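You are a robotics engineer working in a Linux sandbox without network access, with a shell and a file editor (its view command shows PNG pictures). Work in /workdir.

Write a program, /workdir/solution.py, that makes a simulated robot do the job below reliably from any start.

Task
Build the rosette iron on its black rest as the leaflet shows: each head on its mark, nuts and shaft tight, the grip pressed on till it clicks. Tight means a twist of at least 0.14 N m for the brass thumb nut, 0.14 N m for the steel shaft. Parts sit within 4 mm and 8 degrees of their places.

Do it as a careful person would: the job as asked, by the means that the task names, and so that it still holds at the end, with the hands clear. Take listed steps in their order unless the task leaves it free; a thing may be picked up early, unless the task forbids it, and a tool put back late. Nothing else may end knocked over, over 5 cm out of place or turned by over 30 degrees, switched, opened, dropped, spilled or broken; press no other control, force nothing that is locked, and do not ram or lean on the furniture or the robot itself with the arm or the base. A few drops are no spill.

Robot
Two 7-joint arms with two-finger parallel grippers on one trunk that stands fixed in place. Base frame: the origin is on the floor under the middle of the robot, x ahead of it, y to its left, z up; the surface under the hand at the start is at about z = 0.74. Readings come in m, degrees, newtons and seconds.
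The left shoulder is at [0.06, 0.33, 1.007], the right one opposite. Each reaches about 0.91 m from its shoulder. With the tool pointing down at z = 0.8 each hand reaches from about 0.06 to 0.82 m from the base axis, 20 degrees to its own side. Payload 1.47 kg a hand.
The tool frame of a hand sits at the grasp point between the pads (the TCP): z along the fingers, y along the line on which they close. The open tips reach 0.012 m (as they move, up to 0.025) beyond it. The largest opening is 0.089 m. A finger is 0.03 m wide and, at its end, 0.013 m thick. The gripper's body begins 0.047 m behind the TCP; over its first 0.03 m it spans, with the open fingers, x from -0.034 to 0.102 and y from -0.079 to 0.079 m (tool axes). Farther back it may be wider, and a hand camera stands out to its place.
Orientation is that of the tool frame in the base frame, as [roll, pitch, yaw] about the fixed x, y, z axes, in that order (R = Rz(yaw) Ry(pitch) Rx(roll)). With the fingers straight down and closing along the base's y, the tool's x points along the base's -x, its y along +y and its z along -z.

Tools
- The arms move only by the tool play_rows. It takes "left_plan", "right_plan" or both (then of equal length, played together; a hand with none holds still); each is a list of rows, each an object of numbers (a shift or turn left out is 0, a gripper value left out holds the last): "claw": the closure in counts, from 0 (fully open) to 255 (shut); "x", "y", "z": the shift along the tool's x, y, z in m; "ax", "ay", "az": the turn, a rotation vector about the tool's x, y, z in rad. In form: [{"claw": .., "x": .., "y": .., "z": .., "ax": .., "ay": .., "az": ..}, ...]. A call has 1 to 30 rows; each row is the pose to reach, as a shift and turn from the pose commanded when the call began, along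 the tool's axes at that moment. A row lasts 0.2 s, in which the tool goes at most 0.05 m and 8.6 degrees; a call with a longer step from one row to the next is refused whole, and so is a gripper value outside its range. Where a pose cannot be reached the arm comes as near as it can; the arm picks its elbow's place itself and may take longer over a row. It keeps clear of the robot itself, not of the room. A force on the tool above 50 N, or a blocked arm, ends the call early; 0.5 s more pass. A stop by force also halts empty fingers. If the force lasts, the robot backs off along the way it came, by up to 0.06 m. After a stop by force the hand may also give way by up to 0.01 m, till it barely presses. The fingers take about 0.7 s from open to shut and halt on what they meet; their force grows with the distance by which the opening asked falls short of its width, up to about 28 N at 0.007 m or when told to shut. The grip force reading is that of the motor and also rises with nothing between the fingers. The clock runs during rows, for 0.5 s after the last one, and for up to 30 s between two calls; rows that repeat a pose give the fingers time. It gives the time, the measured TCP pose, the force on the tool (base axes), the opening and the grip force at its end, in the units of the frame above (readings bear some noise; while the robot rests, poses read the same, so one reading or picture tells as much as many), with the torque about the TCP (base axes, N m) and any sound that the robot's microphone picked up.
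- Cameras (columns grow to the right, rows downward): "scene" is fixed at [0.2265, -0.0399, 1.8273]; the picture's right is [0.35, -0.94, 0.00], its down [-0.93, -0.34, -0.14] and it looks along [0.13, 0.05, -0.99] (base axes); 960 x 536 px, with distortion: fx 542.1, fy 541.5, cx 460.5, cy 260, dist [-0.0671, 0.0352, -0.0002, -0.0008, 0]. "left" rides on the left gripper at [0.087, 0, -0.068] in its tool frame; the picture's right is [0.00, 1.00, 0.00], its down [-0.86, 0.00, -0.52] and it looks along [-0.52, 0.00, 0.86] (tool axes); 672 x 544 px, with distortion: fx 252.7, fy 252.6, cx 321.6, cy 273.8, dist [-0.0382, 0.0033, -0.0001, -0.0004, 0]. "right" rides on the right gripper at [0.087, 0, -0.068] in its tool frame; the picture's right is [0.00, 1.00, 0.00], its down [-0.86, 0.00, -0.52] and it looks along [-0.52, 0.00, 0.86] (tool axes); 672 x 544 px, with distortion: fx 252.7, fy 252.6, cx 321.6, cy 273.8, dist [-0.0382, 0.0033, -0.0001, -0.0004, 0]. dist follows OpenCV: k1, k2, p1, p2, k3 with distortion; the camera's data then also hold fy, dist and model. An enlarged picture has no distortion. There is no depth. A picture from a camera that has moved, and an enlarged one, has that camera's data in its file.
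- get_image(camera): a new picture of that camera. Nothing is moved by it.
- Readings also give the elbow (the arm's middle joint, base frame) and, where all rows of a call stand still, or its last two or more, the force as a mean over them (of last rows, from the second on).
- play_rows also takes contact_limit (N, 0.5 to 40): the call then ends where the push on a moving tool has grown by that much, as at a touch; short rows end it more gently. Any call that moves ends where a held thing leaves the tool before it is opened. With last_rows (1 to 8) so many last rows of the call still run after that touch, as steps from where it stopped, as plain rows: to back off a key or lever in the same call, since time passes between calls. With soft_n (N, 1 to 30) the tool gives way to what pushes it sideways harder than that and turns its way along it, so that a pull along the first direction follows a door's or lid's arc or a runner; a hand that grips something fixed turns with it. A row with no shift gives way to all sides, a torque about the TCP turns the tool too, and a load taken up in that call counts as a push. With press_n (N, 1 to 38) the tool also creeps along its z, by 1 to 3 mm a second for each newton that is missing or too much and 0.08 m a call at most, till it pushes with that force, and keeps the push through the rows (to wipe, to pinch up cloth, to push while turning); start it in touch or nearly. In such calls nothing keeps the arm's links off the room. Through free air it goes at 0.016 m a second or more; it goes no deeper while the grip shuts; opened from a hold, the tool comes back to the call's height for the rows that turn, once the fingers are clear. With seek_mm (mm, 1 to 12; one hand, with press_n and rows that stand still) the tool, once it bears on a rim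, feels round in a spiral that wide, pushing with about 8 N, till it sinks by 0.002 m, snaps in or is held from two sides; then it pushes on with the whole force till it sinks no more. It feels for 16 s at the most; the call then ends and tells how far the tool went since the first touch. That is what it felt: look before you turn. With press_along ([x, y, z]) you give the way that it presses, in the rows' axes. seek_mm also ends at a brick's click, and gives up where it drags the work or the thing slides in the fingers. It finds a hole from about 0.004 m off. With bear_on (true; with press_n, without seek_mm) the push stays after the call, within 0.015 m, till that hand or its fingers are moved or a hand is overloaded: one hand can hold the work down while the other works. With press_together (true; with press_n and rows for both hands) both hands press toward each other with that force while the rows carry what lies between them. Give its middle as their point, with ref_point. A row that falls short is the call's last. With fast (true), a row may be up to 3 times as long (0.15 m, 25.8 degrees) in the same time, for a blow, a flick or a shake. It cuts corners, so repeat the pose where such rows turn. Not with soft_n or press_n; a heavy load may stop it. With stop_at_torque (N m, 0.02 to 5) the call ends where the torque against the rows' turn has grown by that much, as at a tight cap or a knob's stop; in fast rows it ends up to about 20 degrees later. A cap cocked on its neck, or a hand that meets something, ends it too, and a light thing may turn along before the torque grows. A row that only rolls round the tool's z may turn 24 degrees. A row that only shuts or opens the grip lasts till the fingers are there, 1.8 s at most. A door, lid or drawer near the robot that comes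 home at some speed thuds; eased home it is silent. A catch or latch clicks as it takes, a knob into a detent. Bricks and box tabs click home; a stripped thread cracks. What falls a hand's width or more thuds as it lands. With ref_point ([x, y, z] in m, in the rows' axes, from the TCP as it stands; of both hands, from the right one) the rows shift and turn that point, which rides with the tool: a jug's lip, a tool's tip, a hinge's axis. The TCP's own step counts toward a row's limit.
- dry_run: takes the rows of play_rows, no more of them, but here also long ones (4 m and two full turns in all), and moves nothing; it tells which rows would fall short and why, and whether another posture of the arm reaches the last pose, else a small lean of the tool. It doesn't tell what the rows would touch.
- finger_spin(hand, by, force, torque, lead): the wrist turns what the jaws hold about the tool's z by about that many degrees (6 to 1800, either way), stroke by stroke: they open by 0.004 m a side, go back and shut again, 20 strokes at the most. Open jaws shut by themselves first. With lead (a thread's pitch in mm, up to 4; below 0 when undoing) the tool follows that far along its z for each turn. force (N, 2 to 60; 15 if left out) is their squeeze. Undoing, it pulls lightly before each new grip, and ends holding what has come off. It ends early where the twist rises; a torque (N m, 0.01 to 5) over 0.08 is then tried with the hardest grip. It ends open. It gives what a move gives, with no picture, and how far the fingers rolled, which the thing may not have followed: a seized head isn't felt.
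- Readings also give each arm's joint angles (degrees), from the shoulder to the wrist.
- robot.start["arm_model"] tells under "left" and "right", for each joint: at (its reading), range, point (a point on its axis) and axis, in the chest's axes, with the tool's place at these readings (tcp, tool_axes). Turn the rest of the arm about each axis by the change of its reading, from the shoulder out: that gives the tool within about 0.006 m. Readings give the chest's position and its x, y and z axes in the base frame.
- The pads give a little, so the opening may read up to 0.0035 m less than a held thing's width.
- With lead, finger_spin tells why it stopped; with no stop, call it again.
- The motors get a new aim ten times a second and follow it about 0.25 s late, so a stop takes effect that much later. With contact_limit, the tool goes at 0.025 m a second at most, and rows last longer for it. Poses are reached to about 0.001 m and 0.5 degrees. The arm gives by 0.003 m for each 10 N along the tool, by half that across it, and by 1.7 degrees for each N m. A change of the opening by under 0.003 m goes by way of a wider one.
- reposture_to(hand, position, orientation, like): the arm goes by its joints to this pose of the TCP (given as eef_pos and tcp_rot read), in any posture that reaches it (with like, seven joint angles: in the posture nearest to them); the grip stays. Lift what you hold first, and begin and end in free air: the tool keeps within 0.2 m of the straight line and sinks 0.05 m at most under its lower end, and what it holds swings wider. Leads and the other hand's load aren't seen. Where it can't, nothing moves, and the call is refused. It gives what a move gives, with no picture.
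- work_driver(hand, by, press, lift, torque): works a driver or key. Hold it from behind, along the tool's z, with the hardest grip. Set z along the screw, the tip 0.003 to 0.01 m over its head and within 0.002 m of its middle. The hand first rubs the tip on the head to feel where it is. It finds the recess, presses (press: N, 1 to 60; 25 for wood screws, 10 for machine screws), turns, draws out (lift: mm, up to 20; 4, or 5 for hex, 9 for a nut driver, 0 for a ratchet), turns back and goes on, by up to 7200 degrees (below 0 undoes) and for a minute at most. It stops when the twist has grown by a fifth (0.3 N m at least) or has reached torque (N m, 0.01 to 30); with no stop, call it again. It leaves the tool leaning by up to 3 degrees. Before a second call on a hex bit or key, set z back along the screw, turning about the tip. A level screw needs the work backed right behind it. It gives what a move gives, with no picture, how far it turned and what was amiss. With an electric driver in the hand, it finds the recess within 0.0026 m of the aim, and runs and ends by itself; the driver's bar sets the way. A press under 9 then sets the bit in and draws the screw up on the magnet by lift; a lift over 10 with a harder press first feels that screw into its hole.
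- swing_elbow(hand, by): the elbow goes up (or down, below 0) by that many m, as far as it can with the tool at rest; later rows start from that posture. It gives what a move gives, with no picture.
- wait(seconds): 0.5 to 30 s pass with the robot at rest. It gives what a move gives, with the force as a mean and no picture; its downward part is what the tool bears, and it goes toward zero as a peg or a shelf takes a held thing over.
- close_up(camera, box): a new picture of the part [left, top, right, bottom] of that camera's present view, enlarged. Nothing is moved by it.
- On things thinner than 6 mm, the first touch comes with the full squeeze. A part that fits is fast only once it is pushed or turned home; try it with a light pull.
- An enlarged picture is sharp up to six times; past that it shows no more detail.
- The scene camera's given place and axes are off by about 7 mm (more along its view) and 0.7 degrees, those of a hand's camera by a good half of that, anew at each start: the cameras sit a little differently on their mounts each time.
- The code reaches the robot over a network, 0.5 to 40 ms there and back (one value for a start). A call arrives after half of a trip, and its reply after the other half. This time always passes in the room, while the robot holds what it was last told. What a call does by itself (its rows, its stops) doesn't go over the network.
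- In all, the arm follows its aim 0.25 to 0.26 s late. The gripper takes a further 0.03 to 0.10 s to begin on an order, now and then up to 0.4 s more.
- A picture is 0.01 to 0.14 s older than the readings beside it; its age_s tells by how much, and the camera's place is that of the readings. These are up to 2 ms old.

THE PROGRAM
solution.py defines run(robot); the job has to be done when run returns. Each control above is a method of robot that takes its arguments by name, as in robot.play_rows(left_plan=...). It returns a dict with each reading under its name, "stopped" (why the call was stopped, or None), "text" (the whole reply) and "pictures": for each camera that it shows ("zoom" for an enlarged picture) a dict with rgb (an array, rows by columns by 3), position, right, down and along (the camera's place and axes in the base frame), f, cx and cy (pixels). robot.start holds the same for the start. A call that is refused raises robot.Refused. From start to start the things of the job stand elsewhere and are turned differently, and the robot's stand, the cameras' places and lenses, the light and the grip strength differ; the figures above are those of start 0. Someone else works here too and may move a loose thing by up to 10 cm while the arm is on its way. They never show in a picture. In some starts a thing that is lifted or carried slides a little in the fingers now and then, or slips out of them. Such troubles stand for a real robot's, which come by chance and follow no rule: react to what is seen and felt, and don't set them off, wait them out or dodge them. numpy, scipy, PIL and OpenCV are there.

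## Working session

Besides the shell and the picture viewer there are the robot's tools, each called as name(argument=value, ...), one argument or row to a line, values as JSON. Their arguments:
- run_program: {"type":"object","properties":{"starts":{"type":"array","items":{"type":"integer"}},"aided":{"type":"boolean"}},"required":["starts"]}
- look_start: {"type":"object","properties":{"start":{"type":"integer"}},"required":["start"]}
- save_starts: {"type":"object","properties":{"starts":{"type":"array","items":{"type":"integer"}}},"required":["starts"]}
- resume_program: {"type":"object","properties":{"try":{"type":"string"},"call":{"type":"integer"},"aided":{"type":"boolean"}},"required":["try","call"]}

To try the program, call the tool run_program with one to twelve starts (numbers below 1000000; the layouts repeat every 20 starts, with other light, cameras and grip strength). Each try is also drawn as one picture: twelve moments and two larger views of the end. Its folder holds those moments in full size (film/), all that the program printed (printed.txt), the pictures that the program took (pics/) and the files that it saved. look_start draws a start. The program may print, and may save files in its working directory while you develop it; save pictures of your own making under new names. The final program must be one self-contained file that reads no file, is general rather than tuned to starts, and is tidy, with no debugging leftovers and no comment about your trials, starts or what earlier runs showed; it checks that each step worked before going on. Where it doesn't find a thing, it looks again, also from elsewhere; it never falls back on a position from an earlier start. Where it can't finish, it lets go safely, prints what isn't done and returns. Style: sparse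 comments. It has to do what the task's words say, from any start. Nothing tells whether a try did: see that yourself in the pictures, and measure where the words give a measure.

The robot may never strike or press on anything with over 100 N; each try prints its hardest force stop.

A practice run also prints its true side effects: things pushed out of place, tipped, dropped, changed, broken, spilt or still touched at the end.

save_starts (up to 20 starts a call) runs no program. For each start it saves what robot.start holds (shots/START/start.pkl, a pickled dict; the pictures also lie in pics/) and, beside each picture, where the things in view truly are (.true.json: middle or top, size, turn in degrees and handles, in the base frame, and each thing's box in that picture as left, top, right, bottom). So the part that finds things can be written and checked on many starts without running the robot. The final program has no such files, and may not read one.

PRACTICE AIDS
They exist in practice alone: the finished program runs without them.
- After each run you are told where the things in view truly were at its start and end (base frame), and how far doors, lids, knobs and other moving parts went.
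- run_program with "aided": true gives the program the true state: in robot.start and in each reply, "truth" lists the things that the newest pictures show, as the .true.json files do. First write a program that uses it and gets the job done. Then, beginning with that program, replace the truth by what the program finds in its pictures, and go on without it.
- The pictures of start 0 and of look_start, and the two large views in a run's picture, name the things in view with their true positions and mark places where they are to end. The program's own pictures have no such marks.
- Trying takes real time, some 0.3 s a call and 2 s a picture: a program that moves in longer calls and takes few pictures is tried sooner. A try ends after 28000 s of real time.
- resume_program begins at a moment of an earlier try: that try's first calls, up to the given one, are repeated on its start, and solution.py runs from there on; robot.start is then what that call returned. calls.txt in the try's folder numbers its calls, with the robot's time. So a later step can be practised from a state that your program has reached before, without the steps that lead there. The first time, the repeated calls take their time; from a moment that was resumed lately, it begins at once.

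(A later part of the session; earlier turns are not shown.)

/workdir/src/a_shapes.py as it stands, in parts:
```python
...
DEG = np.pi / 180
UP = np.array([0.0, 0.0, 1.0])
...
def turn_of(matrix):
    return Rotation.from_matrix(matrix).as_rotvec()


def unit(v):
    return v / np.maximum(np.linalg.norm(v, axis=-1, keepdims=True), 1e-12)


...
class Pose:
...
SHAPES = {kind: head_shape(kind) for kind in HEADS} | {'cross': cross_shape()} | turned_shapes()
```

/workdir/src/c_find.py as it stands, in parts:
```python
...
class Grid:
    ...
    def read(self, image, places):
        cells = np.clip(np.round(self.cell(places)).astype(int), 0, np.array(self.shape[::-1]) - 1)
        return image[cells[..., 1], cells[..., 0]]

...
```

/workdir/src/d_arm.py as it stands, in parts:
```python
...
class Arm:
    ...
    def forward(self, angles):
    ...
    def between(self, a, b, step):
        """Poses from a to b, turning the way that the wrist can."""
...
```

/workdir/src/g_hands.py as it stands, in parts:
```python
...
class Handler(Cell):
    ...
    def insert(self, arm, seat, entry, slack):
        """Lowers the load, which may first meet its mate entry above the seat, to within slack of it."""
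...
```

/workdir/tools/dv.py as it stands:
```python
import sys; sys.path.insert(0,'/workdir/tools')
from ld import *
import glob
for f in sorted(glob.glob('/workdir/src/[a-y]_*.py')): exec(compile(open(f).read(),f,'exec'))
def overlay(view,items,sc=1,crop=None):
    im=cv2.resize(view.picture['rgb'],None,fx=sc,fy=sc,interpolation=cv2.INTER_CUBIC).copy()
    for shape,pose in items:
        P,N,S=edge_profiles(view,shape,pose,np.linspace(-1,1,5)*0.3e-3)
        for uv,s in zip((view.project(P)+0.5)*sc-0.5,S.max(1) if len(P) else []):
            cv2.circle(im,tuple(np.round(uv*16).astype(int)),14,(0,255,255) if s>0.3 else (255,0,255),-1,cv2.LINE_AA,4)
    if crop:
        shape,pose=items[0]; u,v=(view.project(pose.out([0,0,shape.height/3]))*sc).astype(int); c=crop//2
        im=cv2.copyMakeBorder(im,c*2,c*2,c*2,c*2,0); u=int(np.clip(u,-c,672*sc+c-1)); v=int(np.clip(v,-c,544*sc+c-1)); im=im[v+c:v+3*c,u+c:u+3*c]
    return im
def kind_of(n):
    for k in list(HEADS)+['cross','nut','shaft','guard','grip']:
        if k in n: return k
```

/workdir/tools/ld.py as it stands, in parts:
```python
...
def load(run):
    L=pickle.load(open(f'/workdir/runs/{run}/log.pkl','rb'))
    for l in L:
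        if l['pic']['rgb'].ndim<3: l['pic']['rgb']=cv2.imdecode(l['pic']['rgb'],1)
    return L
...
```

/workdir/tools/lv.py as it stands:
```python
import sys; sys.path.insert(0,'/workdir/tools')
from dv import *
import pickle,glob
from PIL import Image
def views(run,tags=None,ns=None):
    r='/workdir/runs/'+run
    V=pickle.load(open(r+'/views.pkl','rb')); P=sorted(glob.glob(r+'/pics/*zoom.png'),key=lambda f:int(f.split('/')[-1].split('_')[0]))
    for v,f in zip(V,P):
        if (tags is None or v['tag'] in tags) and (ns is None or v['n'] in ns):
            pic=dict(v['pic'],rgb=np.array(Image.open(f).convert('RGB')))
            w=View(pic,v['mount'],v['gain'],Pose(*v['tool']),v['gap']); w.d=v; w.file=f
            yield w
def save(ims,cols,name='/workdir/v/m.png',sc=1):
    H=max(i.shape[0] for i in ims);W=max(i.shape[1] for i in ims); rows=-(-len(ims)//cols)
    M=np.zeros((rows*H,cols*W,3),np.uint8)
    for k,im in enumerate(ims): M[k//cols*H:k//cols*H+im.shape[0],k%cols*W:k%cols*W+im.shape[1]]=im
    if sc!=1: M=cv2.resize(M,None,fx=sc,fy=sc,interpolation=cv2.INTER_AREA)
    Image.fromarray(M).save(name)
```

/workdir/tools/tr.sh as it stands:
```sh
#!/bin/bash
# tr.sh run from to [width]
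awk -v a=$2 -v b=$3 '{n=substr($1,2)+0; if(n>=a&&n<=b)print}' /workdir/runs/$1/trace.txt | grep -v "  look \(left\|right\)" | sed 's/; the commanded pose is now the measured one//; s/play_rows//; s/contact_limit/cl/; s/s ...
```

View /workdir/shots/13/pics/000_scene.png

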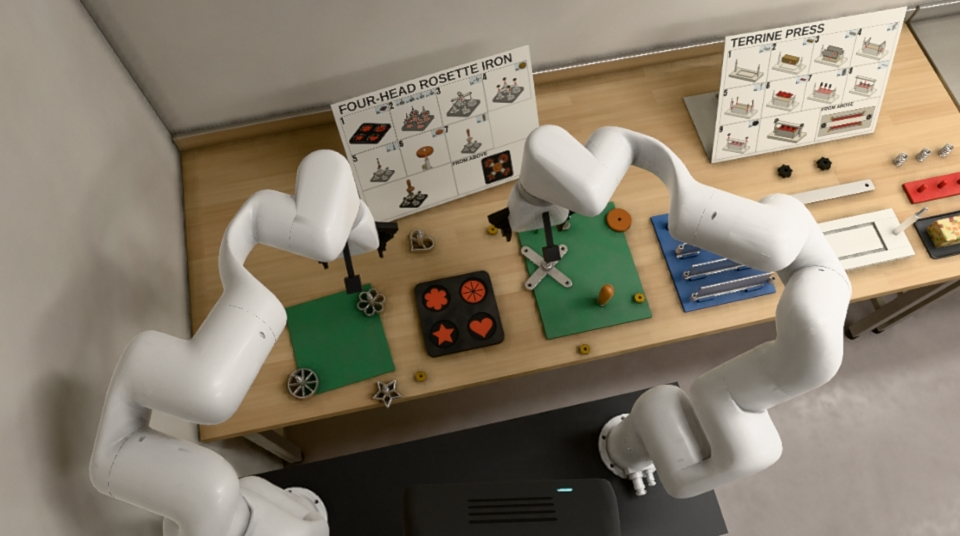

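```bash
cd /workdir && cat > /tmp/a.py <<'E'
import sys,re; sys.path.insert(0,'/workdir/tools')
from lv import *
class R: pass
R.start=pickle.load(open('/workdir/shots/0/start.pkl','rb'))
arm=Arm(R,'left')
def swing(q):
    pose,axes,pts=arm.forward(q); n=unit(np.cross(UP,pts[5]-pts[0])); return (pts[3]-pts[0])@n
def follow(q,a,b,W):
    q=np.array(q,float)
    for goal in arm.between(a,b,0.04):
        for _ in range(2):
            pose,axes,pts=arm.forward(q)
            e=np.r_[goal.p-pose.p,turn_of(goal.R@pose.R.T)]
            J=np.c_[np.cross(axes,pose.p-pts),axes].T*W
            q+=W*np.linalg.lstsq(J,e,rcond=None)[0]/DEG
    return q
for r in ('013_start33','013_start26'):
    L=open('/workdir/runs/'+r+'/trace.txt').read().split('\n'); prev=None; k=0
    for l in L:
        m=re.search(r'^\[(\d+) .*? l (\w+) (\d+) .* q (\[.*?\])',l)
        if m:
            q=eval(m.group(4))
            if prev and m.group(2)=='play_rows' and int(m.group(3))>5 and 30<int(m.group(1))<140:
                a,b=arm.forward(prev)[0],arm.forward(q)[0]; p=follow(prev,a,b,np.ones(7))
                if np.abs(np.array(q)-prev).max()>25: print(m.group(1),prev,q,np.round(p).astype(int).tolist(),f'swing {swing(prev)*1e3:.0f} -> {swing(q)*1e3:.0f} pred {swing(p)*1e3:.0f}')
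            prev=q
E
python3 /tmp/a.py
```

```text
33 [19, -22, -8, 127, -4, 76, 12] [35, 16, 16, 112, -6, 52, 84] [35, 16, 16, 112, -6, 52, 84] swing 18 -> 18 pred 18
35 [35, 16, 16, 112, -6, 52, 84] [25, 0, 15, 120, 0, 60, 30] [24, 0, 16, 120, 0, 60, 30] swing 18 -> -0 pred -0
37 [25, 0, 15, 120, 0, 60, 30] [30, -5, 19, 115, 2, 69, -1] [30, -5, 19, 115, 2, 69, -1] swing -0 -> -8 pred -8
41 [30, -3, 20, 139, 2, 21, -1] [35, 0, 24, 120, 0, 60, -30] [35, 0, 24, 120, 0, 60, -30] swing -5 -> -0 pred -0
43 [35, 0, 24, 120, 0, 60, -30] [32, 16, 19, 113, -6, 52, -76] [29, 16, 22, 113, -7, 52, -75] swing -0 -> 21 pred 24
51 [32, 11, 19, 106, -4, 64, -67] [27, -15, 15, 121, 4, 73, -40] [27, -15, 15, 121, 4, 73, -40] swing 14 -> -21 pred -21
53 [27, -15, 15, 121, 4, 73, -40] [22, 18, 10, 83, -3, 79, -49] [22, 18, 10, 83, -3, 79, -49] swing -21 -> 10 pred 10
55 [22, 18, 10, 83, -3, 79, -49] [5, 3, 0, 103, 0, 74, -76] [5, 3, 0, 103, 0, 74, -76] swing 10 -> -0 pred -0
57 [5, 3, 0, 103, 0, 74, -76] [8, -36, 0, 138, 0, 78, -72] [6, -36, 1, 138, 1, 78, -73] swing -0 -> -0 pred -6
59 [8, -36, 0, 138, 0, 78, -72] [16, -6, 7, 122, 1, 64, -73] [15, -6, 8, 122, 1, 64, -73] swing -0 -> -4 pred -4
66 [19, 14, 10, 132, -4, 34, -63] [28, 20, 15, 117, -8, 43, -27] [32, 20, 11, 117, -6, 43, -29] swing 11 -> 21 pred 15
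73 [28, 17, 16, 114, -6, 50, -27] [13, -34, -5, 146, -2, 69, -144] [15, -34, -7, 146, -3, 69, -143] swing 19 -> 19 pred 25
76 [13, -36, -5, 146, -3, 69, -145] [15, -32, -5, 168, -3, 43, -142] [14, -32, -4, 168, -2, 43, -143] swing 20 -> 15 pred 12
81 [16, -18, -5, 170, -4, 28, -141] [37, 30, 14, 102, -10, 48, -140] [39, 30, 12, 102, -8, 48, -141] swing 8 -> 25 pred 21
88 [35, 26, 15, 101, -9, 54, -140] [29, -28, 11, 141, 6, 67, -146] [28, -28, 12, 141, 6, 67, -146] swing 23 -> -32 pred -34
90 [29, -28, 11, 141, 6, 67, -146] [33, -23, 15, 162, 10, 41, -143] [32, -23, 16, 162, 10, 41, -143] swing -32 -> -32 pred -33
95 [32, -11, 16, 164, 7, 26, -141] [28, 13, 22, 129, -7, 39, -84] [31, 13, 19, 129, -6, 39, -85] swing -16 -> 22 pred 18
102 [27, 7, 23, 128, -4, 47, -85] [20, 29, 13, 78, -7, 75, -79] [20, 29, 12, 78, -7, 75, -79] swing 13 -> 17 pred 16
109 [24, 42, 13, 89, -11, 50, -72] [45, 23, 11, 114, -7, 44, 0] [48, 23, 8, 114, -5, 44, -1] swing 26 -> 17 pred 12
116 [43, 18, 12, 112, -4, 51, -2] [18, -23, -7, 127, -3, 76, 12] [19, -23, -8, 127, -4, 76, 12] swing 15 -> 17 pred 20
134 [40, -30, 12, 146, 7, 64, 3] [37, -2, 14, 147, 4, 38, 3] [38, -2, 13, 147, 4, 38, 3] swing -37 -> -2 pred -2
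136 [37, -2, 14, 147, 4, 38, 3] [40, -4, 13, 150, 2, 34, -24] [39, -4, 14, 150, 2, 34, -24] swing -2 -> -5 pred -5
33 [28, -26, -23, 127, -10, 77, 10] [40, 9, 6, 122, -1, 50, 81] [42, 9, 4, 122, -1, 50, 81] swing 61 -> 4 pred 3
35 [40, 9, 6, 122, -1, 50, 81] [33, -7, 2, 128, 0, 59, 29] [33, -7, 2, 128, 0, 59, 29] swing 4 -> -1 pred -1
37 [33, -7, 2, 128, 0, 59, 29] [44, -12, 1, 123, 0, 69, 0] [40, -12, 5, 123, 1, 69, -1] swing -1 -> -1 pred -5
41 [43, -10, 2, 147, 0, 21, 0] [51, -7, 4, 128, 0, 59, -30] [51, -7, 4, 128, 0, 59, -30] swing -2 -> -2 pred -2
43 [51, -7, 4, 128, 0, 59, -30] [45, 9, 0, 122, 0, 49, -80] [46, 9, -1, 122, 0, 49, -80] swing -2 -> -0 pred -1
51 [45, 3, 0, 115, 0, 62, -70] [42, -21, -4, 127, -2, 74, -42] [40, -21, -2, 127, -1, 74, -43] swing -0 -> 9 pred 5
53 [42, -21, -4, 127, -2, 74, -42] [34, 14, -11, 89, 3, 77, -58] [36, 14, -13, 89, 3, 77, -58] swing 9 -> -9 pred -11
57 [18, 4, -21, 102, 2, 74, -83] [19, -38, -16, 138, -10, 79, -72] [17, -38, -15, 138, -9, 79, -73] swing -6 -> 72 pred 66
59 [19, -38, -16, 138, -10, 79, -72] [33, 15, -8, 97, 2, 68, -89] [34, 15, -9, 97, 2, 68, -89] swing 72 -> -8 pred -9
75 [42, 11, -4, 122, 1, 48, -83] [35, -18, -4, 142, -1, 56, 42] [36, -18, -5, 142, -1, 56, 42] swing -3 -> 7 pred 8
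76 [35, -18, -4, 142, -1, 56, 42] [6, -46, 10, 152, 7, 74, 142] [7, -46, 9, 152, 7, 74, 142] swing 7 -> -56 pred -53
78 [6, -46, 10, 152, 7, 74, 142] [26, -45, -14, 166, -10, 62, 46] [29, -46, -17, 166, -13, 62, 48] swing -56 -> 64 pred 79
79 [26, -45, -14, 166, -10, 62, 46] [4, -47, 12, 152, 9, 74, 136] [4, -47, 12, 152, 9, 74, 136] swing 64 -> -69 pred -69
81 [4, -47, 12, 152, 9, 74, 136] [28, -40, -20, 170, -14, 52, 29] [28, -40, -20, 170, -14, 52, 29] swing -69 -> 74 pred 74
86 [28, -28, -23, 175, -16, 35, 28] [25, -46, -14, 167, -10, 61, 28] [28, -47, -17, 167, -13, 61, 30] swing 56 -> 66 pred 82
87 [25, -46, -14, 167, -10, 61, 28] [40, -1, -16, 145, 0, 48, 0] [43, -1, -19, 145, 0, 48, 0] swing 66 -> 1 pred 2
91 [40, -5, -15, 139, -1, 57, 1] [38, -37, -12, 146, -7, 71, 6] [38, -37, -12, 146, -7, 71, 6] swing 6 -> 50 pred 50
93 [38, -37, -12, 146, -7, 71, 6] [38, -15, -14, 154, -6, 40, 4] [40, -15, -16, 154, -7, 40, 5] swing 50 -> 19 pred 22
98 [39, -4, -15, 157, -2, 27, 1] [50, 24, -6, 112, 3, 44, -17] [48, 24, -4, 112, 2, 44, -16] swing 5 -> -10 pred -6
124 [46, 20, -1, 109, 1, 51, -17] [27, -19, -19, 133, -7, 66, -12] [27, -19, -19, 133, -7, 66, -12] swing -1 -> 34 pred 34
131 [26, 10, -19, 139, 6, 32, -20] [42, 6, 3, 137, 0, 37, 15] [48, 6, -3, 137, 1, 37, 14] swing -15 -> 1 pred -2
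```

```bash
cd /workdir && tools/tr.sh 013_start39 72 92 330 | sed 's/ F \[[^]]*\] Mz [^ ]*//'; grep -h "TROUBLE" -B12 runs/012_start22/trace.txt | head -14 | cut -c1-250
```

```text
[72 133] l 1 [440. 131.8 792.7] [-179.9, -0.1, -119.9] gap 0.0236 q [23, 10, 4, 137, -1, 32, -92] 
[73 134] l 5 [439.8 131.7 863.9] [-179.9, -0.1, -119.9] gap 0.0236 q [23, 1, 5, 135, 0, 45, -92] 
[74 134] DONE the flower head cpu 48
[74 134] STEP the wheel head
[75 140] l 18 [323.6 481.8 979. ] [-180.0, -0.2, -0.5] gap 0.0236 q [-18, -34, -10, 145, -6, 69, -24] 
[76 140] stock guard 0.450 -0.082 1.69, shaft 0.535 -0.142 1.32, nut 0.281 0.041 1.88, grip 0.516 0.069 1.56, nut 0.564 0.071 3.04, nut 0.569 -0.007 3.01, nut 0.584 -0.115 2.98, cross 0.356 -0.281 1.92, star 0.414 0.263 1.28, heart 0.512 0.228 1.52, wheel 0.364 0.478 1.72
[77 147] l 14 [366.1 477.8 845.3] [-178.6, -4.3, 84.7] gap 0.0357 q [-33, -14, 10, 154, -3, 39, 64] 
[78 147] measure wheel [364.1 478.3 743.8] yaw 39.6 tilt 8.0 score 0.65 ERR [-0.6 0.7 -0.5] tyaw 0.4 ttilt 8
[79 149] l 2 [366.4 478.1 844.4] [-178.6, -4.3, 84.7] gap 0.0357 q [-33, -14, 10, 154, -4, 39, 64] 
[80 153] l 15 {'cl': 4} [364.9 481.9 787.5] [-178.2, -4.2, 84.7] gap 0.0357 q [-35, -3, 10, 156, -9, 27, 68] 
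[81 154] l 1 [365. 482. 787.5] [-178.2, -4.2, 84.6] gap 0.0118 q [-35, -3, 10, 156, -9, 27, 68] 
[82 158] l 15 [369.5 537.9 804.7] [179.8, -12.1, 33.7] gap 0.0118 q [-24, -5, -10, 159, -2, 14, 1] 
[83 161] l 15 {'cl': 3} [372.3 539.4 783.4] [179.8, -12.1, 33.7] gap 0.0118 q [-23, 0, -10, 159, 1, 9, -1] stop 13 : TOUCH got
[84 162] l 1 [372.2 539.4 783.4] [179.8, -12.1, 33.7] gap 0.0244 q [-23, 0, -10, 159, 1, 9, -1] 
[85 163] l 6 [358.4 530.9 854.7] [-180.0, -11.9, 33.7] gap 0.0244 q [-25, -18, -10, 159, -6, 26, 4] 
[86 167] l 8 [342. 462.9 962.9] [-179.8, -11.9, 68.7] gap 0.0244 q [-30, -39, 10, 154, -3, 57, 48] 
[87 167] stock guard 0.450 -0.082 1.69, shaft 0.535 -0.142 1.32, nut 0.281 0.041 1.88, grip 0.516 0.069 1.56, nut 0.564 0.071 3.04, nut 0.569 -0.007 3.01, nut 0.584 -0.115 2.98, cross 0.356 -0.281 1.92, star 0.414 0.263 1.28, heart 0.512 0.228 1.52, wheel 0.373 0.541 1.67
[88 175] l 21 [380.7 514.2 845.3] [179.8, 23.9, -71.1] gap 0.0352 q [-14, -6, -5, 147, -36, 45, -63] 
[89 175] measure wheel [373.2 540.8 739. ] yaw -11.2 tilt 0.0 score 0.61 ERR [-0.8 0.8 -1. ] tyaw 0.2 ttilt 0
[90 178] l 2 [382.8 509.9 843.7] [179.8, 23.9, -71.1] gap 0.0352 q [-14, -6, -4, 147, -36, 45, -62] 
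[91 182] l 17 {'cl': 4} [373.8 536. 782.4] [179.8, 23.9, -71.0] gap 0.0352 q [-17, 5, -8, 148, -46, 33, -56] 
[92 183] l 1 [373.9 535.9 782.9] [179.9, 23.9, -71.5] gap 0.0119 q [-17, 5, -8, 148, -46, 33, -56] 
[179 646]      r play_rows 11 {'contact_limit': 3} [489.7 -49.4 832.6] [179.8, -0.1, -0.2] F [0.3, -0.8, 1.1] Mz -0.01 gap 0.0206 q [16, 19, 18, 117, -9, 45, 40] stopped in row 8 (right hand): TOUCH got
[179 646]   inserted off [ 0.3 -0.6  7.3] yaw -0.0 tilt 0.1
[180 647]      r play_rows 1  [489.7 -49.4 832.6] [179.8, -0.1, -0.2] F [0.4, -0.1, 0.1] Mz -0.01 gap 0.0288 q [16, 19, 18, 117, -9, 45, 40] 
[181 648]      r play_rows 3  [489.7 -49.4 832.7] [179.8, -0.1, -0.2] F [-0.3, -0.3, -0.3] Mz 0.01 gap 0.0288 q [16, 19, 18, 117, -9, 45, 40] 
[182 708]      r finger_spin 0 {'by': 1800, 'lead': 1.0, 'torque': 0.2} [490.  -50.3 830.5] [179.4, 0.5, -130.9] F [-0.3, -0.8, 1.1] Mz 0.01 gap 0.0316 q [40, 18, -7, 118, 4, 44, 161] fingers rolled: 1030.0 | strokes: 7
[183 775]      r finger_spin 0 {'by': 1800, 'lead': 1.0, 'torque': 0.2} [490.8 -50.6 829.3] [-179.6, 0.7, -130.9] F [0.1, 0.5, -0.3] Mz 0.02 gap 0.0316 q [42, 18, -10, 118, 4, 43, 161] fingers rolled: 1080.0 | strokes: 7
[184 806]      r finger_spin 0 {'by': 1800, 'lead': 1.0, 'torque': 0.2} [490.6 -51.1 829.4] [-179.6, -0.1, -50.2] F [0.2, -0.3, 0.5] Mz 0.01 gap 0.0316 q [31, 18, 2, 118, -1, 44, 84] fingers rolled: 132.0 | strokes: 4 | stopped: the twist at the wris
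[185 808]      r play_rows 4  [490.  -51.1 860.4] [-179.6, 0.0, -50.2] F [-0.9, -0.3, 0.2] Mz -0.02 gap 0.0316 q [31, 15, 2, 116, -1, 48, 84] 
[186 808]   look right screw_nut f 1231.5
[186 808]   locate wheel [489.7 -49.4 748.8] yaw 44.4 tilt 0.1 score 0.35 ERR [-0.3  0.6 -0.2] tyaw -15.4 ttilt 0
[186 808] DONE the nut on the wheel head cpu 70
[186 808] STEP the nut on the heart head
[186 808] TROUBLE the right hand has no room or reach there
[186 808] TROUBLE the right hand has no room or reach there
```

```bash
cd /workdir && grep -h -o "heard: [a-z ,]*" runs/01[23]*/trace.txt | sort | uniq -c; cat > /tmp/a.py <<'E'
import sys; sys.path.insert(0,'/workdir/tools')
from lv import *
ims=[]
for r in (29,26,34):
  for v in views(f'013_start{r}',('present',)):
    k,p,R=v.d['load']
    if k=='nut' and len(ims)<{29:2,26:5,34:6}[r] and not (r==26 and v.d['n']<250 and len(ims)>2):
        ims.append(overlay(v,[(SHAPES[k],v.tool*Pose(p,R))],1.6,440))
for v in views('013_start22',('pick',),(298,304,310)):
    t=[t for t in v.d['truth'] if 'nut' in t['name'] and t['tilt']==90][0]; print(t)
    ims.append(overlay(v,[(SHAPES['nut'],Pose(np.array(t['centre'])-[0,0,0.006]))],1,440))
save(ims,3)
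E
python3 /tmp/a.py
```

```text
      1 heard: snap
      1 heard: thud 
{'name': 'brass thumb nut', 'centre': [0.69, -0.342, 0.75], 'size': [0.021, 0.02, 0.012], 'yaw': -74.0, 'tilt': 90, 'foot_top_z': [0.736, 0.765]}
{'name': 'brass thumb nut', 'centre': [0.69, -0.342, 0.75], 'size': [0.021, 0.02, 0.012], 'yaw': -74.0, 'tilt': 90, 'foot_top_z': [0.736, 0.765]}
{'name': 'brass thumb nut', 'centre': [0.69, -0.342, 0.75], 'size': [0.021, 0.02, 0.012], 'yaw': -74.0, 'tilt': 90, 'foot_top_z': [0.736, 0.765]}
```

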